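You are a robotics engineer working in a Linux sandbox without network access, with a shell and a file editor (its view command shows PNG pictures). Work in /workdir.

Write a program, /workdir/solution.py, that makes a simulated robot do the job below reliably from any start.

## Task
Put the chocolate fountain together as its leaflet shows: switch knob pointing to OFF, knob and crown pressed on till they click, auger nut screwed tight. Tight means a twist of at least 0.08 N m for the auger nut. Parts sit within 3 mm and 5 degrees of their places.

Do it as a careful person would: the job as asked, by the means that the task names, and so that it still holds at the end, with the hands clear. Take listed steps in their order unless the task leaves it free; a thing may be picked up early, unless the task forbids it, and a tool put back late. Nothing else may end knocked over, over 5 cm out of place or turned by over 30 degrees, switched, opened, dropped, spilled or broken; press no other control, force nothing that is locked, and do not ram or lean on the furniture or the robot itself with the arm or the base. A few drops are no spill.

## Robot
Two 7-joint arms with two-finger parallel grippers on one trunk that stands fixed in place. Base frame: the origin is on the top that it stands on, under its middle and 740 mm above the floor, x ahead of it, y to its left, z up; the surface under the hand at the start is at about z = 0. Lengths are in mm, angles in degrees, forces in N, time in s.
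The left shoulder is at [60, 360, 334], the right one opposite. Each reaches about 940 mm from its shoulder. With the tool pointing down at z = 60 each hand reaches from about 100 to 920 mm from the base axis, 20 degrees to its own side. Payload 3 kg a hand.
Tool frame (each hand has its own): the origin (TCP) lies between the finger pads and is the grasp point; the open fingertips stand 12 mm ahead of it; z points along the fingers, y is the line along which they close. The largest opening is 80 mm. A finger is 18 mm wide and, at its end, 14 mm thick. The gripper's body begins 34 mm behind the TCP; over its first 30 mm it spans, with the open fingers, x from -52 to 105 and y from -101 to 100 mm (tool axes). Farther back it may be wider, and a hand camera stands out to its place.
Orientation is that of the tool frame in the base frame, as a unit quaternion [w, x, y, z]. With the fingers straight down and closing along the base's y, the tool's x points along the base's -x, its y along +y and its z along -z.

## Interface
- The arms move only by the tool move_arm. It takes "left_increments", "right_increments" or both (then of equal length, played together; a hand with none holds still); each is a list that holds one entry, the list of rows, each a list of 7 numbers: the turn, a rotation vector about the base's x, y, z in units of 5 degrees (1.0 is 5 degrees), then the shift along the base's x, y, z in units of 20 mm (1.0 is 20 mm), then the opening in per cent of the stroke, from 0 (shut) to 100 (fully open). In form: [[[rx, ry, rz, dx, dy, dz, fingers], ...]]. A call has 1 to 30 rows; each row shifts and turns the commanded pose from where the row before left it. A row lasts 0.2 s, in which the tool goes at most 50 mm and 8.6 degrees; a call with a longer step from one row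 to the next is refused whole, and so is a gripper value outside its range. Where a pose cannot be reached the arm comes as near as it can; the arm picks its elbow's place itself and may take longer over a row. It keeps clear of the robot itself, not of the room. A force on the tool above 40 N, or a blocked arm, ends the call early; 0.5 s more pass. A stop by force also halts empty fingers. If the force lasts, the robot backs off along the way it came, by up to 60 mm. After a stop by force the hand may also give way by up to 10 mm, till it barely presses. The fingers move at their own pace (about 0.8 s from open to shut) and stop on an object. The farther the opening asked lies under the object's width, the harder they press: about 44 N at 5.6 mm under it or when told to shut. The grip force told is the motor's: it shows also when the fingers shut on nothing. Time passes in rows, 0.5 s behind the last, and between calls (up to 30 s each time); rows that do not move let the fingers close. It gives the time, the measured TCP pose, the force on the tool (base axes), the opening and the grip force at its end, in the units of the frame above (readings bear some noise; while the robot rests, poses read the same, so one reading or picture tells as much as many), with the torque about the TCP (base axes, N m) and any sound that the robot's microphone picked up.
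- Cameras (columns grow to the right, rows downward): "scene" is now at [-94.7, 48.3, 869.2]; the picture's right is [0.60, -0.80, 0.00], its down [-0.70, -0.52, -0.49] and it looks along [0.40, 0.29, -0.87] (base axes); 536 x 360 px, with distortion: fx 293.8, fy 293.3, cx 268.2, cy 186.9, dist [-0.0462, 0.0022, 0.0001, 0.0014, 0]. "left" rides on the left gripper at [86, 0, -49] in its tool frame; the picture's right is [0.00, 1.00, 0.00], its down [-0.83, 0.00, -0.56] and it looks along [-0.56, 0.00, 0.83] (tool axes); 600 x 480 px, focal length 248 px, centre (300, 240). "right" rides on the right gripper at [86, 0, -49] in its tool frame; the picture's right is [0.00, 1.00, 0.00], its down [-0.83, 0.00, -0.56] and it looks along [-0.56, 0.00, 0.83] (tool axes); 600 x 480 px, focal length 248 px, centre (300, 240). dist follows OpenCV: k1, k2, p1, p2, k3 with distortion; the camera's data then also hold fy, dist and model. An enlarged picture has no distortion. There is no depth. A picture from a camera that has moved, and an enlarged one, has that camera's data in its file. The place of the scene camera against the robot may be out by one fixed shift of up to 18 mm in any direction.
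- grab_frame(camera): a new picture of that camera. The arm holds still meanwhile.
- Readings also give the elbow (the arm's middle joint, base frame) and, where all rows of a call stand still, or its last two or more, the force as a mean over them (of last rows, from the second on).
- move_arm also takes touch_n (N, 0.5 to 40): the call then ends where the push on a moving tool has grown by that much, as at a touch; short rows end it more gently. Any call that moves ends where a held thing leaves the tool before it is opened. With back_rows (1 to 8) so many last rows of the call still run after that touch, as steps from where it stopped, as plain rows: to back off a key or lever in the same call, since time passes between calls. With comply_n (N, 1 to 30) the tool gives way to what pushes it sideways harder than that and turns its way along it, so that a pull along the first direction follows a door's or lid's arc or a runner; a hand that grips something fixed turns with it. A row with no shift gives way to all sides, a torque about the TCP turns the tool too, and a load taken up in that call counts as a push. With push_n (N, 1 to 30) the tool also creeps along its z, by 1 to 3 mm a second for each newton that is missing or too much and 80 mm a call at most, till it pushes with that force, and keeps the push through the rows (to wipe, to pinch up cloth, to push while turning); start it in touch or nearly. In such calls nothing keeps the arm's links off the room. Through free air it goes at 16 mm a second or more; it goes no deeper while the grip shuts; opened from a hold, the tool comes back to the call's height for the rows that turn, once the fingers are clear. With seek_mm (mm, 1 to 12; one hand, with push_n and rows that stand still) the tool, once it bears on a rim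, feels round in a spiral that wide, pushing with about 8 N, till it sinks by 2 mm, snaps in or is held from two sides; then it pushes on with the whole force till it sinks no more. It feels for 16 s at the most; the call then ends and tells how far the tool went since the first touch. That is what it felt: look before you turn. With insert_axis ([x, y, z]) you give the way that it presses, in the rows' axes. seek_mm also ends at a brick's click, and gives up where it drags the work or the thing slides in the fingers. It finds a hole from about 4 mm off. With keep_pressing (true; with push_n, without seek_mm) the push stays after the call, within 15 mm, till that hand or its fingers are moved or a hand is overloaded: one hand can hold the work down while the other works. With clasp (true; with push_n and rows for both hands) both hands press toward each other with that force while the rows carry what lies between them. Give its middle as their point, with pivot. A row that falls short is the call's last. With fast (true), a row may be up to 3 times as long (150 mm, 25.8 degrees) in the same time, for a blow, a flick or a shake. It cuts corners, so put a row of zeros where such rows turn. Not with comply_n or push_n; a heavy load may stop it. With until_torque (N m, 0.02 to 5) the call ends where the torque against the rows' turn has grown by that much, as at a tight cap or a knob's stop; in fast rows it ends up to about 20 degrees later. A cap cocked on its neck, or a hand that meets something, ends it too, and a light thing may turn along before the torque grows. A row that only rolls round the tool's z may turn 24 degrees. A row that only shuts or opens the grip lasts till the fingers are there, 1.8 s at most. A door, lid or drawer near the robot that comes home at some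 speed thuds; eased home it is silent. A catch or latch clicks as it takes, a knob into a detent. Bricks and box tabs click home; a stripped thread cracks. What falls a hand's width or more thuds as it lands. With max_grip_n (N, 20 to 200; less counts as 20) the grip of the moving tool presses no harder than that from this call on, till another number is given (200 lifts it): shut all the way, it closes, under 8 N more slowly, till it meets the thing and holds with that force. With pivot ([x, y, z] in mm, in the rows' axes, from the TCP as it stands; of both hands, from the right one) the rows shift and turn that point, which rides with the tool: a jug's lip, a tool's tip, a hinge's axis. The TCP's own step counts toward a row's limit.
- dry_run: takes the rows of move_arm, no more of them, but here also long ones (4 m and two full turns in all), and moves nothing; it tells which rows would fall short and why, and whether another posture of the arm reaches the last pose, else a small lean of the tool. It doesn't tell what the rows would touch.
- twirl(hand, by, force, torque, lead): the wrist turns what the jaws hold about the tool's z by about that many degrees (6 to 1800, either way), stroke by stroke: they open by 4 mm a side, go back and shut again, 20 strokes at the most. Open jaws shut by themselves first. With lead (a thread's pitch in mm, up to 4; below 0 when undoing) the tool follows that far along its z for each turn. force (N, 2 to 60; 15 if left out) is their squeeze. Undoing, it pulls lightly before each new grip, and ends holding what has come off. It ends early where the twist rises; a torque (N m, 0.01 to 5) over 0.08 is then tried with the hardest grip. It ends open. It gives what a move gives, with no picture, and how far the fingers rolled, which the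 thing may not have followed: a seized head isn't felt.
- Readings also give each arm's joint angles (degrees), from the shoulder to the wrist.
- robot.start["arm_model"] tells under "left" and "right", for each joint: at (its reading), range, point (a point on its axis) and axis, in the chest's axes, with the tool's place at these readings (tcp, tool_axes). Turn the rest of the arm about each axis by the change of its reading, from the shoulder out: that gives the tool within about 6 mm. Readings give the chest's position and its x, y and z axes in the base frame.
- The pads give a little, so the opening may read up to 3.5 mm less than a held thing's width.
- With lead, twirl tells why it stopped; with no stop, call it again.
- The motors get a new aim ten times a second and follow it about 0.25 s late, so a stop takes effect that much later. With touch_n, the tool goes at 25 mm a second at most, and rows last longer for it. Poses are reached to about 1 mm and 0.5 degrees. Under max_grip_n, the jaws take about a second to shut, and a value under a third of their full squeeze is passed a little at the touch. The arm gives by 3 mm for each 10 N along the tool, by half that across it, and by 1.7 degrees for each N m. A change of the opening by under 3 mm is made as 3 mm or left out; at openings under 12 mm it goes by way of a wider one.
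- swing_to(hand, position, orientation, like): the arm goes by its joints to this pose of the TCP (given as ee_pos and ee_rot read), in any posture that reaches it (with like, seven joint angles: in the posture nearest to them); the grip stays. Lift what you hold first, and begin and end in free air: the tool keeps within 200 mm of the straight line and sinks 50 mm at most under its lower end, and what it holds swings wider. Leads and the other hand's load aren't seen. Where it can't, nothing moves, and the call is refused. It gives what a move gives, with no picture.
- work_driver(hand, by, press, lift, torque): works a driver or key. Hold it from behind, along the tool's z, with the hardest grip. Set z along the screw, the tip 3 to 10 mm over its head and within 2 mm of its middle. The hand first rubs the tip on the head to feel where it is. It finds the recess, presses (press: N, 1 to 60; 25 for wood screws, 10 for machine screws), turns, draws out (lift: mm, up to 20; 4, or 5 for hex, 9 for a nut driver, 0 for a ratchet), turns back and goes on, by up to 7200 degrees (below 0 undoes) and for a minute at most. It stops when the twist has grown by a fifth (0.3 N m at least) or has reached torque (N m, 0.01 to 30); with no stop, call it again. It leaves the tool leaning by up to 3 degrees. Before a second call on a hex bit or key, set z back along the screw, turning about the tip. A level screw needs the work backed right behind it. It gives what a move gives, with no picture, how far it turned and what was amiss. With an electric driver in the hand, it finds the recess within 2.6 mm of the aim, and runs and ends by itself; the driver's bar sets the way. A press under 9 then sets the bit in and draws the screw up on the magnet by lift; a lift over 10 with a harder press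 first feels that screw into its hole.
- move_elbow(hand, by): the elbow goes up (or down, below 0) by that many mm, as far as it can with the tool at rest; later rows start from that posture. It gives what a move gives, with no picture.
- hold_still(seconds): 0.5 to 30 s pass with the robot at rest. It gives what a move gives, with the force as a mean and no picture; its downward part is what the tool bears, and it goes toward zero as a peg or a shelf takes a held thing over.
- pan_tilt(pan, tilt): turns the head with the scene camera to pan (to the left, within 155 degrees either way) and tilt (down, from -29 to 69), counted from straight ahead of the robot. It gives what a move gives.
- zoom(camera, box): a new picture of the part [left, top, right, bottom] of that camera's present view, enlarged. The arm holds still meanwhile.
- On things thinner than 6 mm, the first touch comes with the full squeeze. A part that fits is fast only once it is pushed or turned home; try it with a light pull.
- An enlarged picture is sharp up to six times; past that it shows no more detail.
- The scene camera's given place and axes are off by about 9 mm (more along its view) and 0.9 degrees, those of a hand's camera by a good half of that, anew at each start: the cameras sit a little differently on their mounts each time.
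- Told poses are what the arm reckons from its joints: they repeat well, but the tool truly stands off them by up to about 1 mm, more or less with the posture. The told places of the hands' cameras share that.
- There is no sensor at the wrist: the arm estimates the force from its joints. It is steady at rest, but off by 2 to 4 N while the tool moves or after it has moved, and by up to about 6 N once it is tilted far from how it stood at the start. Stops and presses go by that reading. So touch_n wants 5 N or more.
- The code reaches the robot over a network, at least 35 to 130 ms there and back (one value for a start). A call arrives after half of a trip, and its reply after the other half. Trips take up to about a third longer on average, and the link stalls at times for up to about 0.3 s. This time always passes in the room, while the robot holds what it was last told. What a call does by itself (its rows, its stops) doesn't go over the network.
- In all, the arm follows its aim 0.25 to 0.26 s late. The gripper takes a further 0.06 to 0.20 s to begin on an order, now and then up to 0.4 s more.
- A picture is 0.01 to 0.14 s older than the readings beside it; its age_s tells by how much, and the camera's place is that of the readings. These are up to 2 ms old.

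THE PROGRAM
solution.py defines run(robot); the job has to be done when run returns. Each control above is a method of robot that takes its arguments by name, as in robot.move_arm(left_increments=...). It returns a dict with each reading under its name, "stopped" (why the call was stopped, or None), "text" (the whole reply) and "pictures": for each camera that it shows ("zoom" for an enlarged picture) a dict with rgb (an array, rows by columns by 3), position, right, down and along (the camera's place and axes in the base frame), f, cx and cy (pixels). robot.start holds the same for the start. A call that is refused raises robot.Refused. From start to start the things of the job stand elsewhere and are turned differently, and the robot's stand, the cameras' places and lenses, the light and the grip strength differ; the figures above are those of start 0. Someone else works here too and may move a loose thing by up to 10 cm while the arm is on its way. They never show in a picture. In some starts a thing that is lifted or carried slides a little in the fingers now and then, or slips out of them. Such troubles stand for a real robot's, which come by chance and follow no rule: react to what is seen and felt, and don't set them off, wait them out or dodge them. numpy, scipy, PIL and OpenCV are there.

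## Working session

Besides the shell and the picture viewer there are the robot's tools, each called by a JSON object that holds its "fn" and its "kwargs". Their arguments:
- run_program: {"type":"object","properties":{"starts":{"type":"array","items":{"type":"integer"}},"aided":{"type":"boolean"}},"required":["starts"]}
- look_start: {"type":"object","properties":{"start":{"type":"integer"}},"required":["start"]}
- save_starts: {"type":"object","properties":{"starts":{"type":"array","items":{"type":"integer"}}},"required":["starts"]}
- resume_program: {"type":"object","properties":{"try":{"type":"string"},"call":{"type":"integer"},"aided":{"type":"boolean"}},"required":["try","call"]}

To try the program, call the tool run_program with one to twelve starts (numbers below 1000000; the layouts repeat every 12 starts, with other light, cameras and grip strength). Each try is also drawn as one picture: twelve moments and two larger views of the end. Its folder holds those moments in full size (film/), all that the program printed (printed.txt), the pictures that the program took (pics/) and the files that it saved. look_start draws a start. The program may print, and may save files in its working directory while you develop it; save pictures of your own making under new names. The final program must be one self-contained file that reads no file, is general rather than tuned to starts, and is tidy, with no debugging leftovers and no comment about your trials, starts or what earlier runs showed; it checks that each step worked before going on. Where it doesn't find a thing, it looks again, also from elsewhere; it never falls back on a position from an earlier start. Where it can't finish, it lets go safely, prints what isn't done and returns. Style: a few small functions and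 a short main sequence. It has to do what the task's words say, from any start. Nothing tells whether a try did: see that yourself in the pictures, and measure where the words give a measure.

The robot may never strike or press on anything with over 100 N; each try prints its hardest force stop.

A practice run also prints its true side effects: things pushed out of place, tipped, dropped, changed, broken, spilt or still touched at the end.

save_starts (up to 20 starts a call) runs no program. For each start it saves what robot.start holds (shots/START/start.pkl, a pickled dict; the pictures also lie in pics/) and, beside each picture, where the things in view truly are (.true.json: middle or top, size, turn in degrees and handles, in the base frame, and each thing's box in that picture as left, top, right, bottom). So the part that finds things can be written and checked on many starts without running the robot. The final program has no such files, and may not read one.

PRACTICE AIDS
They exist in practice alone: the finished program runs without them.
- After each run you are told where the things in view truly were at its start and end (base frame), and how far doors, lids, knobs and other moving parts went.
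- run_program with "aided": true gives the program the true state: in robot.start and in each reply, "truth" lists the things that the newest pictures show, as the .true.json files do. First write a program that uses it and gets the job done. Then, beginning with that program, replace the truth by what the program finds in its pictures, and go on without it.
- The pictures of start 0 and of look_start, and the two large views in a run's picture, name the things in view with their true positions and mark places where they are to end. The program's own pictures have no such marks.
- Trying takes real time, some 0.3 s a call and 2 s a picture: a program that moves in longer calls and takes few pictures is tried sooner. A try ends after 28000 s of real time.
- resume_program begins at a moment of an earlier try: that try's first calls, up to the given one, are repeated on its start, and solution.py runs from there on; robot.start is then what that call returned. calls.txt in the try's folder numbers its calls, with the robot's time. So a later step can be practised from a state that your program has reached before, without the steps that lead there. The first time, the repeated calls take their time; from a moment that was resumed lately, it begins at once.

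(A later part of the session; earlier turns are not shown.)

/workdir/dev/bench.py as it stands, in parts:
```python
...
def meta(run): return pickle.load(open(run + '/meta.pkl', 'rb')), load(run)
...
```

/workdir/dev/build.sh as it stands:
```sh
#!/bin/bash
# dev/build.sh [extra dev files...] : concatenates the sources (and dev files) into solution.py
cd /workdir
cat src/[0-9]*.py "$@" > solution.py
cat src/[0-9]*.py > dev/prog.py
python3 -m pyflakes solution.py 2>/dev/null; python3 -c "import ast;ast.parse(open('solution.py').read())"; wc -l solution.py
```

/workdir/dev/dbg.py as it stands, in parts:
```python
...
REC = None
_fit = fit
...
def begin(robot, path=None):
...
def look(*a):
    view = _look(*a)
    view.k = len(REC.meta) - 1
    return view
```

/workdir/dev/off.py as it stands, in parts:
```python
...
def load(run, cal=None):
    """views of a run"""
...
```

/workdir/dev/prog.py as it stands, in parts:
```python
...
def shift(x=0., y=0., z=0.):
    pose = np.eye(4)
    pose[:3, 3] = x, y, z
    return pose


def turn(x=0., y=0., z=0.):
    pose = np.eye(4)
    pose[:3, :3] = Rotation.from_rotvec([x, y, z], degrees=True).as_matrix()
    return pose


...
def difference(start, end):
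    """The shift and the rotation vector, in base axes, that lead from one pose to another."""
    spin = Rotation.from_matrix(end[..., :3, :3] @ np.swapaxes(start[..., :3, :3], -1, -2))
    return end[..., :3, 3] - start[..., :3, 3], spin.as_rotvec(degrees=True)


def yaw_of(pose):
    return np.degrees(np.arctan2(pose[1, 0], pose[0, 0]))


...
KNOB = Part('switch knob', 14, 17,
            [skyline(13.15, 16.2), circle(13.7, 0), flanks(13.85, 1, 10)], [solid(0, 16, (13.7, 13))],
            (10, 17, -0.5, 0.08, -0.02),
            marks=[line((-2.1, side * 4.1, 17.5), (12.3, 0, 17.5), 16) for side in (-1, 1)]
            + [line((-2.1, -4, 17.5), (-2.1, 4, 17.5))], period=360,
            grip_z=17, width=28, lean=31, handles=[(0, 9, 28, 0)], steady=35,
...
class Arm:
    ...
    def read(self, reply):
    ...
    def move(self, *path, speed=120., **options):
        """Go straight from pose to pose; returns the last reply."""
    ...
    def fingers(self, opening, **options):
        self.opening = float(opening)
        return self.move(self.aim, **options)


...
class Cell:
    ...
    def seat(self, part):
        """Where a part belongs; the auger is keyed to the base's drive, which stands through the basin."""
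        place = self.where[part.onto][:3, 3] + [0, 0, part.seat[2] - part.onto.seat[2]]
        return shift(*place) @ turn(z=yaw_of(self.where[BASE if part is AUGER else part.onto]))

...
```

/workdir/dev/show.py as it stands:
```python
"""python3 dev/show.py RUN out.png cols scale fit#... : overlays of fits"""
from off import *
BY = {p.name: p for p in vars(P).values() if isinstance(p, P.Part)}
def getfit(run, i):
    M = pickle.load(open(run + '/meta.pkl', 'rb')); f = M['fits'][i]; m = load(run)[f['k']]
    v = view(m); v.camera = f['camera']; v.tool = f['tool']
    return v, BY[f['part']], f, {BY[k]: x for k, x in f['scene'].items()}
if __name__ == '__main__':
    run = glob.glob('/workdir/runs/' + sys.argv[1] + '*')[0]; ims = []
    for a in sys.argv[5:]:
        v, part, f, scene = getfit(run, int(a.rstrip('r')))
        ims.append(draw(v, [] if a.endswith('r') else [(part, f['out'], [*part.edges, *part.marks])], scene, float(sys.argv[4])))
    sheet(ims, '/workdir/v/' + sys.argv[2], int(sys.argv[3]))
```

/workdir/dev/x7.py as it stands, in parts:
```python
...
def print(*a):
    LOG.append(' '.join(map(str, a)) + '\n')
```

```bash
cd /workdir; sed -n '66,86p' runs/042_start73/calls.txt | cut -c1-260; cd dev; python3 show.py 042_start73 /tmp/a.png 3 0.8 28 29 30 31 32 33 2>&1 | tail -3; grep -h -A6 "fed switch knob" ../runs/04[02]*/log.txt | grep "switch knob at\|snap" | cut -c1-170 | head -60
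```

```text
66 103.4 s zoom
67 103.8 s dry_run
68 110.4 s move_arm
69 111.6 s move_arm
70 111.6 s zoom
71 113.2 s move_arm
72 113.2 s zoom
73 114.7 s move_arm
74 116.2 s move_arm
75 117.2 s move_arm
76 118.2 s move_arm
77 119.1 s move_arm
78 120.0 s move_arm
79 121.0 s move_arm
80 122.0 s move_arm
81 123.3 s move_arm
82 123.3 s zoom
83 124.7 s move_arm
84 124.9 s dry_run
85 128.9 s move_arm
86 128.9 s zoom
    fp = builtins.open(filename, "w+b")
FileNotFoundError: [Errno 2] No such file or directory: '/workdir/v//tmp/a.png'
[181] t=412.9 move_arm stopped=None z=[292.1, 528.5, 44.7] F=[-4.0, -1.9, 12.5] gap=26.9 {'heard': 'snap'}
[185] t=416.2 fit#63 switch knob at [290.31 528.13  26.  ] yaw 178.3 tilt 0.6 moved [0.14 0.01 0.17] [-0.42 -0.4   0.34] share 0.94 (0.6s)
[80] t=129.1 move_arm stopped=None z=[271.9, 484.4, 45.4] F=[-1.2, 2.8, 18.3] gap=27.0 {'heard': 'snap'}
[84] t=133.3 fit#31 switch knob at [269.61 484.16  26.39] yaw 176.0 tilt 0.5 moved [ 0.09 -0.91  0.26] [ 0.3  -0.39 -0.12] share 0.95 (1.3s)
[78] t=122.0 move_arm stopped=None z=[282.4, 465.3, 45.2] F=[-5.4, -1.8, 13.1] gap=26.9 {'heard': 'snap'}
[82] t=125.3 fit#31 switch knob at [281.48 464.99  26.04] yaw -179.0 tilt 0.7 moved [-0.04  0.16 -0.07] [-0.54 -0.38 -0.07] share 0.95 (0.4s)
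[196] t=312.9 move_arm stopped=None z=[284.1, 485.3, 44.5] F=[-5.2, -1.0, 16.8] gap=26.8 {'heard': 'snap'}
[200] t=316.4 fit#59 switch knob at [283.27 484.87  26.05] yaw 173.9 tilt 0.7 moved [ 0.18 -0.02  0.11] [ 0.31 -0.64  0.19] share 0.94 (0.6s)
[79] t=122.4 move_arm stopped=None z=[279.3, 485.8, 45.8] F=[-7.2, -1.4, 16.9] gap=26.9 {'heard': 'snap'}
[83] t=126.3 fit#31 switch knob at [277.79 486.29  23.73] yaw 173.7 tilt 2.9 moved [ 1.83  0.08 -2.18] [-0.23 -2.84 -0.07] share 0.94 (0.8s)
[79] t=129.1 move_arm stopped=None z=[281.5, 466.9, 45.8] F=[-3.3, -4.2, 13.9] gap=26.4 {'heard': 'snap'}
[83] t=132.3 fit#31 switch knob at [278.94 466.59  27.75] yaw -176.9 tilt 0.7 moved [-0.13 -0.11  1.45] [-0.14 -0.7   0.09] share 0.95 (0.1s)
[81] t=131.8 move_arm stopped=None z=[280.5, 486.0, 44.8] F=[-0.3, 1.4, 14.4] gap=26.9 {'heard': 'snap'}
[85] t=135.7 fit#31 switch knob at [279.9  486.14  24.41] yaw 176.3 tilt 1.3 moved [ 1.36  0.06 -1.31] [ 0.12 -1.26  0.04] share 0.96 (1.2s)
[79] t=129.6 move_arm stopped=None z=[266.0, 489.0, 46.2] F=[-4.4, -2.6, 16.0] gap=26.2 {'heard': 'snap'}
[83] t=133.6 fit#31 switch knob at [263.52 490.1   24.97] yaw -179.6 tilt 1.5 moved [ 0.34 -0.45 -0.97] [-1.12 -0.96  0.07] share 0.98 (0.5s)
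[127] t=229.9 move_arm stopped=None z=[257.1, 517.1, 45.1] F=[-3.4, -0.8, 17.9] gap=26.9 {'heard': 'snap'}
[131] t=233.5 fit#47 switch knob at [255.5  517.34  25.  ] yaw 175.3 tilt 2.0 moved [ 1.11 -0.11 -1.15] [ 0.04 -2.05 -0.17] share 0.95 (0.7s)
[80] t=127.4 move_arm stopped=None z=[278.4, 481.7, 44.5] F=[-4.5, -3.8, 15.2] gap=26.9 {'heard': 'snap'}
[84] t=131.3 fit#31 switch knob at [278.5  480.79  25.91] yaw 179.1 tilt 0.8 moved [0.58 0.34 0.01] [ 0.39 -0.71 -0.19] share 0.96 (0.5s)
[125] t=226.0 move_arm stopped=None z=[282.3, 469.1, 45.0] F=[-0.3, -1.0, 12.9] gap=26.4 {'heard': 'snap'}
[129] t=229.7 fit#44 switch knob at [279.85 469.55  26.76] yaw -176.0 tilt 0.4 moved [-0.22 -0.39  0.79] [-0.32 -0.32 -0.72] share 0.97 (0.4s)
[79] t=131.8 move_arm stopped=None z=[281.3, 479.2, 45.6] F=[-1.7, -1.9, 13.5] gap=27.1 {'heard': 'snap'}
[83] t=135.4 fit#31 switch knob at [280.65 478.5   26.62] yaw -179.2 tilt 0.7 moved [ 0.09 -0.08  0.65] [-0.67 -0.29  0.04] share 0.92 (1.4s)
[103] t=160.7 move_arm stopped=None z=[270.9, 478.1, 45.4] F=[-2.1, 3.2, 16.6] gap=26.8 {'heard': 'snap'}
[107] t=164.2 fit#36 switch knob at [268.88 477.72  24.56] yaw -178.0 tilt 2.2 moved [ 1.19 -0.2  -1.44] [-0.16 -2.24  0.28] share 0.96 (0.2s)
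[79] t=124.4 move_arm stopped=None z=[279.2, 480.7, 45.8] F=[-3.4, -1.2, 13.9] gap=26.4 {'heard': 'snap'}
[83] t=128.2 fit#31 switch knob at [276.78 482.06  26.8 ] yaw 178.0 tilt 0.8 moved [-0.36 -0.47  0.75] [-0.69 -0.29 -0.  ] share 0.95 (0.4s)
[79] t=127.6 move_arm stopped=None z=[282.2, 469.6, 45.0] F=[-2.4, -1.4, 13.1] gap=26.9 {'heard': 'snap'}
[83] t=131.8 fit#31 switch knob at [281.32 470.33  26.64] yaw -175.2 tilt 0.4 moved [-0.05  0.1   0.66] [ 0.17 -0.37  0.1 ] share 0.94 (0.3s)
[77] t=120.0 move_arm stopped=None z=[281.7, 478.9, 46.0] F=[-4.0, 0.7, 12.5] gap=26.9 {'heard': 'snap'}
[81] t=123.7 fit#31 switch knob at [280.22 478.84  26.99] yaw -179.5 tilt 1.1 moved [-0.02 -0.45  0.93] [-0.94 -0.48 -0.65] share 0.92 (0.3s)
[168] t=302.6 move_arm stopped=None z=[261.2, 468.9, 45.4] F=[-4.2, -2.1, 13.5] gap=26.8 {'heard': 'snap'}
[172] t=306.6 fit#48 switch knob at [261.18 469.74  25.21] yaw 178.0 tilt 1.3 moved [ 0.49 -0.01 -0.85] [ 0.33 -1.27 -0.06] share 0.95 (0.6s)
[78] t=120.0 move_arm stopped=None z=[271.9, 484.2, 45.9] F=[-1.9, -0.2, 13.2] gap=26.5 {'heard': 'snap'}
[82] t=123.3 fit#31 switch knob at [269.54 484.34  26.85] yaw 163.8 tilt 0.3 moved [-0.12  0.02  0.9 ] [  0.    -0.34 -12.65] share 0.98 (0.1s)
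[86] t=128.9 fit#32 switch knob at [269.62 485.03  26.11] yaw 163.6 tilt 0.2 moved [-0.05  0.71  0.16] [-0.19  0.06 -0.12] share 0.97 (0.5s)
[91] t=139.5 fit#33 switch knob at [269.89 484.16  26.25] yaw 164.1 tilt 0.3 moved [ 0.22 -0.16  0.31] [-0.04 -0.29  0.43] share 0.97 (0.4s)
[95] t=145.5 fit#34 switch knob at [269.74 484.84  26.36] yaw 163.5 tilt 0.7 moved [0.07 0.51 0.41] [ 0.71  0.17 -0.58] share 0.95 (0.2s)
[99] t=151.3 fit#35 switch knob at [270.14 484.21  26.32] yaw 164.0 tilt 0.2 moved [ 0.48 -0.11  0.38] [-0.16 -0.1   0.49] share 0.97 (0.3s)
[91] t=137.5 move_arm stopped=None z=[286.0, 464.9, 45.5] F=[-3.8, -5.0, 18.1] gap=26.4 {'heard': 'snap'}
[95] t=141.1 fit#41 switch knob at [284.32 464.79  24.1 ] yaw 179.7 tilt 2.1 moved [ 0.55 -0.45 -1.72] [ 0.17 -2.09  0.06] share 0.96 (0.2s)
[81] t=127.2 move_arm stopped=None z=[284.6, 485.0, 45.6] F=[-2.9, -1.2, 12.7] gap=27.0 {'heard': 'snap'}
[85] t=130.7 fit#31 switch knob at [282.95 485.69  26.39] yaw 173.8 tilt 0.4 moved [0.08 0.18 0.3 ] [ 0.25 -0.3   0.27] share 0.93 (0.2s)
[79] t=119.9 move_arm stopped=None z=[277.8, 485.9, 45.6] F=[-4.2, -2.2, 10.7] gap=26.6 {'heard': 'snap'}
[83] t=123.2 fit#31 switch knob at [277.28 485.29  25.53] yaw 174.4 tilt 2.1 moved [ 0.85 -0.17 -0.65] [-1.89 -0.94  0.08] share 0.96 (0.2s)
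[110] t=183.0 move_arm stopped=None z=[283.3, 466.2, 45.6] F=[-3.9, 0.5, 19.9] gap=26.4 {'heard': 'snap'}
[114] t=187.1 fit#43 switch knob at [279.5  466.74  26.08] yaw -177.1 tilt 0.6 moved [-0.17 -0.01  0.02] [ 0.44 -0.39  0.05] share 0.93 (0.6s)
[82] t=131.2 move_arm stopped=None z=[279.9, 485.8, 44.7] F=[-5.0, -1.4, 14.2] gap=26.9 {'heard': 'snap'}
[86] t=134.9 fit#31 switch knob at [279.29 484.73  26.05] yaw 175.4 tilt 0.6 moved [ 0.34 -0.36  0.13] [-0.49 -0.33 -0.09] share 0.97 (0.3s)
[79] t=120.0 move_arm stopped=None z=[263.0, 490.1, 45.5] F=[-1.5, 2.2, 12.8] gap=26.3 {'heard': 'snap'}
[83] t=123.3 fit#31 switch knob at [263.45 489.44  26.26] yaw 179.6 tilt 0.7 moved [ 0.34 -0.23  0.19] [-0.49 -0.43 -0.11] share 0.97 (0.4s)
```

View /tmp/a.png

```text
The path /tmp/a.png does not exist. Please provide a valid path.
```

```bash
cd /workdir/dev; python3 show.py 042_start73 a.png 3 0.8 28 29 30 31 32 33 2>&1 | tail -3
```

```text
(no output)
```

View /workdir/v/a.png

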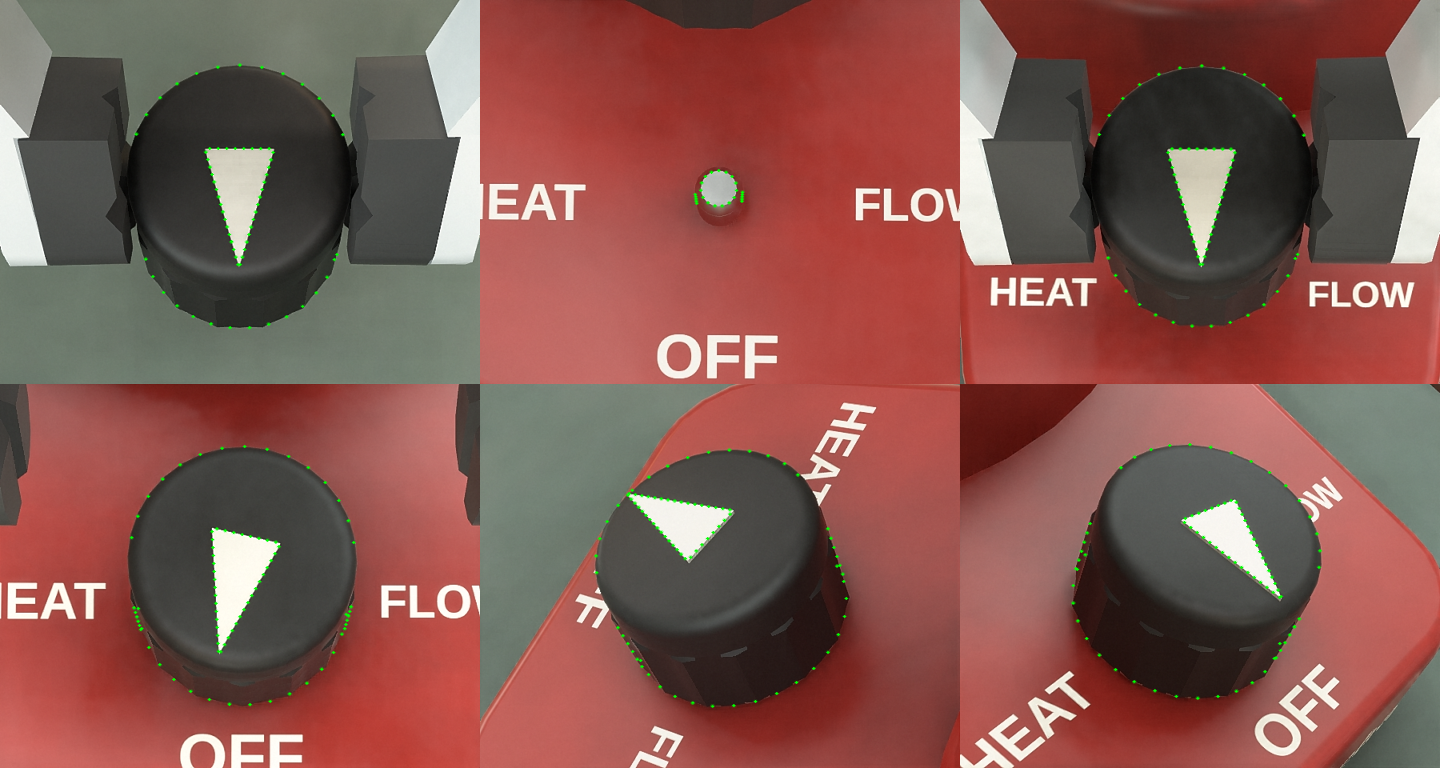

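```bash
cd /workdir; cat > dev/x11.py <<'EOF'


def run(robot):
    cell = begin(robot, '/workdir/runs/042_start73/ck_switch_knob_held.pkl')
    arm = cell.left
    arm.read(robot.start); arm.aim = arm.pose
    def see(tag):
        pose = cell.seat(KNOB) @ shift(z=arm.pose[2, 3] - 45.5 if arm.gap < 30 else 0)
        view = look(arm, KNOB, pose, 8)
        p, s = _fit(view, KNOB, pose, [3, 3, 4, 2, 2, 30], [2, 2, 2, 1, 1], {})
        print(tag, 'knob', p[:3, 3], round(yaw_of(p), 1), round(s, 2), 'tool', arm.pose[:3, 3], round(yaw_of(arm.pose), 1), 'F', arm.force, 'T', REC.last['left_torque'], arm.gap)
    arm.opening = 0
    see('fed')
    rest = arm.force[2]
    while not arm.clicked and arm.force[2] - rest < 33:
        arm.move(shift(z=-1.2) @ arm.aim, speed=6); see('press')
    arm.move(shift(z=max(0, arm.force[2] - rest) / 3.3) @ arm.aim, speed=10); see('eased')
    arm.fingers(40); see('open')
    arm.fingers(0); see('shut')
    at = shift(*cell.seat(KNOB)[:3, 3])
    for k in range(5):
        arm.move(at @ turn(z=3) @ inv(at) @ arm.aim, speed=15); see('turn')
    arm.fingers(40); see('open')
    arm.move(shift(z=30) @ arm.aim, speed=40); see('up')
EOF
dev/build.sh dev/dbg.py dev/x11.py
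```

```text
1520 solution.py
```

{"fn": "resume_program", "kwargs": {"try": "042_start73", "call": 74}}

```text
start 73: the program ran to its end; ended at 137 s after 31 calls; force stops 0; side effects: none; picture: runs/043_start73/film.png
truly, at the start (base frame, mm): fountain base middle [345.0, 480.0, 40.0], turned -94.0 degrees; steel basin middle [385.0, 690.0, 22.0], turned -65.0 degrees; auger middle [223.0, 688.0, 79.0], turned -52.0 degrees; tower middle [121.0, 655.0, 65.0], turned -57.0 degrees; large tier middle [400.0, 310.0, 13.0], turned -90.0 degrees; medium tier middle [269.0, 330.0, 13.0], turned -95.0 degrees; small tier middle [310.0, 195.0, 12.0], turned -90.0 degrees; switch knob middle [170.0, 248.0, 9.0], turned 8.0 degrees; crown middle [416.0, 200.0, 9.0], turned -81.0 degrees; auger nut middle [185.0, 471.0, 12.0], turned -77.0 degrees; pump leaflet middle [589.0, 140.0, 133.0], turned -90.0 degrees; thumb nut middle [309.0, -76.0, 123.0], turned -90.0 degrees; thumb nut middle [265.0, 1.0, 123.0], turned -90.0 degrees; prize wheel leaflet middle [675.0, -187.0, 133.0], turned 0.0 degrees; drying stand middle [223.0, 688.0, 12.0], turned -72.0 degrees; clamp ring middle [265.0, -39.0, 116.0], turned -90.0 degrees
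truly, at the end (base frame, mm): fountain base middle [344.0, 480.0, 40.0], turned -94.0 degrees; steel basin middle [385.0, 690.0, 22.0], turned -65.0 degrees; auger middle [223.0, 688.0, 79.0], turned -52.0 degrees; tower middle [121.0, 655.0, 65.0], turned -57.0 degrees; large tier middle [400.0, 310.0, 13.0], turned -90.0 degrees; medium tier middle [269.0, 330.0, 13.0], turned -95.0 degrees; small tier middle [310.0, 195.0, 12.0], turned -90.0 degrees; switch knob middle [270.0, 485.0, 35.0], turned -92.0 degrees; crown middle [416.0, 200.0, 9.0], turned -81.0 degrees; auger nut middle [185.0, 471.0, 12.0], turned -77.0 degrees; drying stand middle [223.0, 688.0, 12.0], turned -72.0 degrees; fountain leaflet middle [589.0, 570.0, 133.0], turned -90.0 degrees; thumb nut middle [309.0, -76.0, 123.0], turned -90.0 degrees; thumb nut middle [221.0, -76.0, 123.0], turned -90.0 degrees; clamp ring middle [265.0, -39.0, 116.0], turned -90.0 degrees; pump housing middle [265.0, -67.0, 97.0], turned -90.0 degrees
fed knob [269.84 484.5   27.79] 163.8 0.98 tool [271.9 484.1  47.3] 176.4 F [ 1.  -0.2  0.5] T [-0.07, 0.15, 0.04] 26.5
press knob [269.98 484.64  27.6 ] 163.8 0.99 tool [271.9 484.2  47.2] 176.5 F [-0.5  0.2  4.6] T [-0.09, 0.0, 0.08] 26.5
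press knob [270.02 484.57  27.57] 163.8 0.99 tool [272.  484.2  47.1] 176.5 F [-1.7 -0.6  8.9] T [-0.11, 0.04, 0.07] 26.5
press knob [270.16 484.8   27.75] 163.8 0.98 tool [272.1 484.2  47. ] 176.5 F [-2.6 -0.9 13. ] T [-0.12, 0.06, 0.06] 26.5
press knob [270.14 484.72  27.54] 163.8 0.98 tool [272.1 484.1  46.9] 176.5 F [-3.4 -1.2 16.4] T [-0.12, 0.08, 0.06] 26.5
[75] t=122.5 move_arm stopped=None z=[271.9, 484.3, 45.8] F=[-4.9, -2.6, 19.0] gap=26.5 {'heard': 'snap'}
press knob [269.75 484.46  26.67] 163.8 0.98 tool [271.9 484.3  45.8] 176.6 F [-4.9 -2.6 19. ] T [0.01, -0.01, 0.04] 26.5
eased knob [269.9  484.44  26.71] 163.7 0.98 tool [271.9 484.3  45.8] 176.4 F [ 0.8  0.3 -1.8] T [-0.13, 0.03, 0.07] 26.5
open knob [269.65 484.21  26.99] 163.6 0.97 tool [271.9 484.4  45.7] 176.3 F [-0.8 -0.7  1.1] T [0.11, -0.02, 0.02] 39.5
shut knob [269.74 484.21  26.75] 163.6 0.99 tool [271.9 484.4  45.7] 176.3 F [-0.7 -0.8  1.2] T [0.09, -0.04, 0.05] 26.5
turn knob [270.02 484.08  26.35] 166.4 0.98 tool [271.8 484.2  45.8] 179.2 F [ 2.8  0.8 -3.3] T [-0.21, 0.25, 0.15] 26.5
turn knob [269.57 484.77  26.88] 169.1 0.99 tool [271.6 484.8  45.8] -178.0 F [ 2.8  0.4 -2.7] T [-0.13, 0.2, 0.07] 26.5
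turn knob [269.83 484.73  26.57] 172.3 0.99 tool [271.6 484.8  45.8] -174.6 F [ 3.4 -1.3 -3.8] T [-0.15, 0.2, 0.0] 26.5
turn knob [269.52 484.58  26.91] 175.4 0.99 tool [271.5 484.8  45.9] -171.8 F [ 3.8 -0.7 -3.6] T [0.17, 0.22, 0.02] 26.5
turn knob [269.66 484.68  26.82] 178.3 0.98 tool [271.3 484.8  45.9] -168.7 F [ 2.3 -0.4 -3.4] T [0.11, 0.16, 0.02] 26.7
open knob [269.4  484.74  26.94] 178.3 0.97 tool [271.3 484.8  45.8] -168.6 F [ 0.5 -1.   0. ] T [0.22, 0.13, 0.04] 39.5
up knob [269.25 484.55  27.15] 178.2 0.97 tool [271.9 484.9  77.4] -168.3 F [ 0.2 -1.5 -1.4] T [0.16, 0.1, -0.18] 39.5
```

```bash
cd /workdir; python3 - <<'EOF'
import glob, pickle, numpy as np, sys
sys.path.insert(0,'dev')
from prog import *
np.set_printoptions(precision=1, suppress=True, linewidth=170)
for d in sorted(glob.glob('runs/0[234]*/meta.pkl')):
    m = pickle.load(open(d,'rb'))
    if not isinstance(m, dict) or 'fits' not in m: continue
    for i,f in enumerate(m['fits']):
        if f['pivot'][2,2] < 0:
            a, b = inv(f['tool']) @ f['pose'], inv(f['tool']) @ f['out']
            mv = b @ inv(a)
            dd, r = difference(np.eye(4), mv)
            if f['part'] not in ('switch knob','auger','tower','basin'): r[2] = 0
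            if norm(dd) > 2.2 or norm(r) > 3.5 or f['share'] < 0.7: print(d[5:17], i, f['part'], dd, r, round(f['share'],2))
EOF
grep -h "slipped\|left the tool" runs/040*/log.txt runs/042*/log.txt | cut -c1-250
```

```text
025_start0/m 2 switch knob [-2.7  0.1  0. ] [-1.   1.2  0.5] 0.99
028_start0/m 27 tower [-2.3  0.1  0.2] [-0.1  0.2 -0.2] 0.95
034_start2/m 25 auger [ 3.2 -0.   6.4] [-0.  -3.7 -5.3] 0.52
037_start2/m 52 medium tier [ 0.1 -0.   2.8] [-0.5 -1.9  0. ] 0.96
037_start2/m 77 auger nut [-2.2  0.3  0. ] [-0.   1.2  0. ] 0.95
037_start2/m 78 auger nut [-1.9 -0.  -0.4] [0.2 6.8 0. ] 0.92
038_start27/ 27 switch knob [-0.8  0.   0.8] [ 0.1 -4.5  0. ] 1.0
038_start27/ 94 auger [-3.5 -0.1  1.9] [-0.1  2.6  0.5] 0.76
038_start29/ 26 switch knob [-2.3  0.5  0.6] [-0.2  0.9 -0.5] 0.98
038_start29/ 126 auger nut [-2.7  0.2  4.6] [-0.2 -9.6  0. ] 0.88
038_start29/ 127 auger nut [-1.4  0.3 -1.3] [0.  5.9 0. ] 0.92
038_start31/ 26 switch knob [-0.8 -0.8  2.3] [-0.6 -5.9 -0.9] 0.83
038_start31/ 27 switch knob [ 0.6 -0.  -0.8] [0.5 5.6 0.1] 0.99
038_start31/ 96 medium tier [-2.   0.4  2.2] [ 2.2 -7.1  0. ] 0.75
038_start31/ 97 medium tier [0.8 0.4 0.6] [ 1.7 -0.9  0. ] 0.6
038_start31/ 99 medium tier [-0.3 -0.4  1.5] [-0.3 -3.4  0. ] 0.51
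038_start31/ 101 medium tier [-0.1 -0.3  1.4] [-0.2 -3.3  0. ] 0.52
038_start31/ 103 medium tier [-0.4 -0.1  1.6] [-0.1 -3.4  0. ] 0.44
038_start31/ 105 medium tier [-0.  -0.5  1.3] [-0.3 -3.3  0. ] 0.57
039_start36/ 26 switch knob [-0.2 -0.3  0.3] [ 0.6 -4.3 -0.8] 0.96
039_start37/ 39 switch knob [-4.4  0.3  2.6] [ 1.8 -7.7  0.6] 0.7
039_start37/ 41 switch knob [ 2.5  0.1 -2.7] [-2.1  4.5 -1.4] 0.8
039_start37/ 69 auger [-0.9  0.6  2.4] [-0.5 -0.3  3.8] 0.7
039_start37/ 71 auger [ 0.3  0.1 -2.2] [ 0.5  0.4 -3.3] 0.89
039_start37/ 121 small tier [-0.2  0.   2.3] [0.1 0.1 0. ] 0.94
039_start37/ 136 auger nut [-3.8 -0.1  1.1] [-0.2  5.   0. ] 0.77
039_start37/ 137 auger nut [-6.6  0.2 -0.3] [ 0.3 16.3  0. ] 0.81
039_start37/ 139 auger nut [-5.5  0.2  4.8] [0.3 3.  0. ] 0.68
039_start37/ 141 auger nut [ 2.8  0.2 -2.4] [-0.4 -0.8  0. ] 0.63
039_start38/ 127 auger nut [ 4.  -0.1 -0.1] [  0.2 -12.    0. ] 0.88
039_start39/ 27 switch knob [-0.9 -0.4  1.1] [-3.7  7.9  0.7] 0.86
039_start39/ 74 auger [-4.1 -0.5  4.2] [-0.6  0.3  2.4] 0.67
039_start39/ 76 auger [-0.3 -0.5  0.4] [ 0.1  0.  -0.9] 0.7
039_start39/ 78 auger [ 4.4 -0.3 -5.5] [ 0.5 -0.1 -1.3] 0.89
039_start39/ 102 large tier [ 0.4 -0.5  0.4] [-0.3 -3.6  0. ] 0.53
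039_start39/ 104 large tier [ 0.1 -0.4  0.3] [-0.  -3.1  0. ] 0.58
039_start39/ 106 large tier [ 0.1 -0.6  0.3] [-0.3 -3.   0. ] 0.6
039_start39/ 108 large tier [ 0.2 -0.6  0.2] [-0.3 -3.   0. ] 0.58
039_start41/ 127 auger nut [-2.2  0.2  2. ] [ 0.5 -1.2  0. ] 0.68
039_start41/ 128 auger nut [-1.8  0.5 -1. ] [0.  9.3 0. ] 0.87
039_start42/ 27 switch knob [-4.4  0.1  2.9] [ 0.5  2.6 -0.3] 0.91
039_start42/ 60 auger [-3.2 -0.4  3.6] [-0.7  0.2  5.5] 0.68
039_start42/ 62 auger [ 2.5 -0.9 -3.1] [ 0.3 -0.5 -4.4] 0.91
039_start42/ 74 tower [-2.7 -0.5  1.9] [0.2 1.1 0.1] 0.77
039_start42/ 76 tower [ 2.6 -0.5 -0.6] [-0.3 -1.4 -0.2] 0.85
039_start42/ 97 medium tier [ 0.5 -0.4  7.4] [-1.  -4.7  0. ] 0.48
039_start43/ 30 switch knob [ 2.3  0.3 -0.8] [0.4 1.7 0. ] 0.77
039_start43/ 62 auger [-0.7  0.   3.3] [-0.4 -0.1  1.3] 0.89
039_start43/ 97 medium tier [1.3 0.5 0.5] [ 1.1 -8.2  0. ] 0.94
039_start45/ 60 auger [-4.1  0.3  4.1] [-0.5  1.2  2.1] 0.68
039_start45/ 62 auger [ 4.5  0.1 -4.3] [ 0.3 -1.1 -1.3] 0.86
039_start46/ 26 switch knob [-1.8 -0.5  1.4] [-0.3 -3.4 -0.7] 0.8
039_start46/ 27 switch knob [ 1.7 -0.  -1.2] [-1.5  3.   3.5] 0.96
039_start46/ 60 auger [-1.3 -0.5  3.3] [ 0.5 -0.1 -1.7] 0.84
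039_start46/ 112 small tier [-1.2 -0.1  2.4] [-0.2 -0.1  0. ] 0.93
039_start46/ 129 auger nut [ 1.8 -0.2 -1.6] [-0.4 -1.   0. ] 0.94
039_start47/ 30 switch knob [-2.5 -0.2 -1.1] [ 2.2 11.5  2.7] 0.61
039_start47/ 32 switch knob [ 0.8 -0.4  0.6] [-0.8 -4.5 -1.1] 0.63
039_start47/ 60 auger [ 2.5 -0.2  9.1] [ 0.8 -3.5 -1.6] 0.51
039_start47/ 62 auger [ 6.3  0.2 -6. ] [ 0.4 -1.  -0.2] 0.62
039_start47/ 64 auger [-0.8  0.1  0.8] [ 0.7  0.4 -1.4] 0.66
039_start47/ 66 auger [-1.2  0.1  0.8] [ 1.3  2.  -3.9] 0.65
040_start52/ 43 switch knob [-2.2  0.2  0.4] [ 0.1 10.  -0.1] 0.99
040_start52/ 45 switch knob [-1.7 -0.  -0.2] [ 0.4  8.4 -0.3] 0.99
040_start55/ 30 switch knob [ 1.2 -0.   0.5] [-0.3 -4.1  0.4] 0.97
040_start58/ 43 switch knob [0.  0.6 0.6] [  6.3  -1.  -17.2] 0.93
040_start59/ 95 large tier [-0.2 -0.   4.2] [0.1 0.3 0. ] 0.97
040_start59/ 135 auger nut [ 0.2 -0.   4.7] [-0.   0.3  0. ] 0.91
041_start61/ 118 auger [-0.1 -0.2  1.1] [ 0.5 -0.6 -0.4] 0.58
041_start65/ 45 basin [-0.6  0.1  4.2] [-0.1 -0.  -0.6] 0.95
041_start65/ 71 tower [-2.6  0.1 10.3] [ 0.1  1.3 -2.1] 0.64
041_start66/ 71 basin [-0.2 -0.   2.5] [-0.1 -0.6  0.3] 0.93
042_start69/ 45 basin [-0.5  0.1  3.5] [ 0.5 -0.  -2.7] 0.96
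042_start69/ 110 tower [-5.   0.9 10.5] [-0.9  6.  -3.7] 0.54
042_start69/ 147 medium tier [0.1 0.1 6.8] [ 0.2 -0.4  0. ] 0.96
042_start71/ 44 basin [-0.4  0.2  4.8] [-0.  -0.2  0.5] 0.91
042_start71/ 59 auger [-1.1  0.   3.2] [ 0.6 -0.1 -1.7] 0.85
042_start74/ 40 switch knob [1.  0.3 1.5] [  8.6  -4.  -14.1] 0.97
042_start74/ 95 large tier [-0.3 -0.   3. ] [-0.2 -0.4  0. ] 0.91
042_start76/ 57 basin [-1.5 -1.   6.2] [0.2 0.  2.4] 0.93
042_start77/ 57 basin [-0.6  0.1  4.4] [ 0.  -0.1  0.8] 0.95
042_start77/ 71 auger [-0.2 -0.3  0.4] [-3.2  0.1  8.7] 0.88
[249] t=373.4 move_arm stopped=stopped in row 5 (left hand): the held thing left the tool z=[278.7, 720.7, 135.0] F=[1.5, 1.8, 0.7] gap=11.5 {}
Trouble: the medium tier slipped out of the fingers.
[248] t=386.3 move_arm stopped=stopped in row 10 (left hand): the held thing left the tool z=[396.8, 590.4, 228.4] F=[-0.5, -0.6, 0.2] gap=11.8 {'heard': 'thud'}
Trouble: the medium tier slipped out of the fingers.
[70] t=110.9 move_arm stopped=stopped in row 4 (left hand): the held thing left the tool z=[116.5, 757.8, 54.6] F=[-1.6, 0.1, -0.6] gap=0.0 {}
Trouble: the switch knob slipped out of the fingers.
[171] t=258.5 move_arm stopped=stopped in row 8 (left hand): the held thing left the tool z=[217.2, 759.2, 167.2] F=[0.9, 0.3, -1.8] gap=0.0 {}
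Trouble: the tower slipped out of the fingers.
[197] t=307.7 move_arm stopped=stopped in row 10 (left hand): the held thing left the tool z=[398.9, 647.0, 301.8] F=[-0.1, 0.9, -1.5] gap=0.0 {'heard': 'thud'}
Trouble: the tower slipped out of the fingers.
[324] t=690.1 move_arm stopped=stopped in row 3 (left hand): the held thing left the tool z=[201.4, 747.0, 206.4] F=[-1.5, 1.5, -1.0] gap=0.0 {}
Trouble: the tower slipped out of the fingers.
[70] t=120.1 move_arm stopped=stopped in row 6 (left hand): the held thing left the tool z=[100.8, 758.1, 81.0] F=[-0.5, 0.5, -0.7] gap=0.0 {}
Trouble: the switch knob slipped out of the fingers.
[200] t=342.8 move_arm stopped=stopped in row 6 (left hand): the held thing left the tool z=[385.5, 533.0, 127.1] F=[-0.1, -0.7, 0.3] gap=0.0 {}
Trouble: the basin slipped out of the fingers.
[300] t=496.8 move_arm stopped=stopped in row 7 (left hand): the held thing left the tool z=[396.3, 623.5, 274.9] F=[0.2, 0.8, -0.8] gap=0.0 {'heard': 'thud'}
Trouble: the tower slipped out of the fingers.
[203] t=297.7 move_arm stopped=stopped in row 6 (left hand): the held thing left the tool z=[400.3, 310.3, 62.8] F=[0.5, -0.5, -0.6] gap=27.3 {}
Trouble: the large tier slipped out of the fingers.
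[111] t=160.9 move_arm stopped=stopped in row 5 (left hand): the held thing left the tool z=[392.7, 586.7, 109.0] F=[-1.2, -0.4, 0.8] gap=0.0 {}
Trouble: the basin slipped out of the fingers.
[149] t=226.5 move_arm stopped=stopped in row 3 (left hand): the held thing left the tool z=[395.3, 553.8, 115.3] F=[0.4, -1.8, -0.1] gap=0.0 {}
Trouble: the basin slipped out of the fingers.
[65] t=104.5 move_arm stopped=stopped in row 6 (left hand): the held thing left the tool z=[98.3, 776.9, 57.2] F=[-0.7, 2.2, -1.4] gap=0.0 {}
Trouble: the switch knob slipped out of the fingers.
```

```bash
cd /workdir; python3 dev/rec.py 042_start69 042_start72 042_start76 042_start78 2>&1 | cut -c1-220 | head -120
```

```text
== 042_start69
T:tower LOST. awu(199,879,64 t0 0.89) T:tower SLIP. awu(519,406,77 t84 0.53) awu(479,790,26 t100 0.81) awu(521,407,74 t85 0.53) awu(75,842,22 t102 0.70) -.42 awu(321,503,29 t92 0.59) -.40 -.47 T:tower SLIP. awu(521,407,7
== 042_start72
T:switch knob SLIP. awu(97,766,8 t179 0.88) OK
 T:basin SLIP. awu(395,615,22 t0 0.96) OK
 T:tower SLIP. awu(518,387,78 t76 0.54) awu(462,545,25 t98 0.89) T:hand cannot get at the tower. -.50 awu(462,545,25 t98 0.87) T:hand cannot get at the tower. awu(515,414,76 t100 0.57) awu(462,545,24 t98 0.88) T:hand can
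== 042_start76
T:basin SLIP. awu(392,629,21 t0 0.84) T:basin SLIP. awu(414,623,22 t1 0.88) T:basin LOST. awu(372,650,22 t0 0.80) OK
== 042_start78
T:hand cannot get at the auger nut. awu(172,428,12 t0 0.87) OK
```

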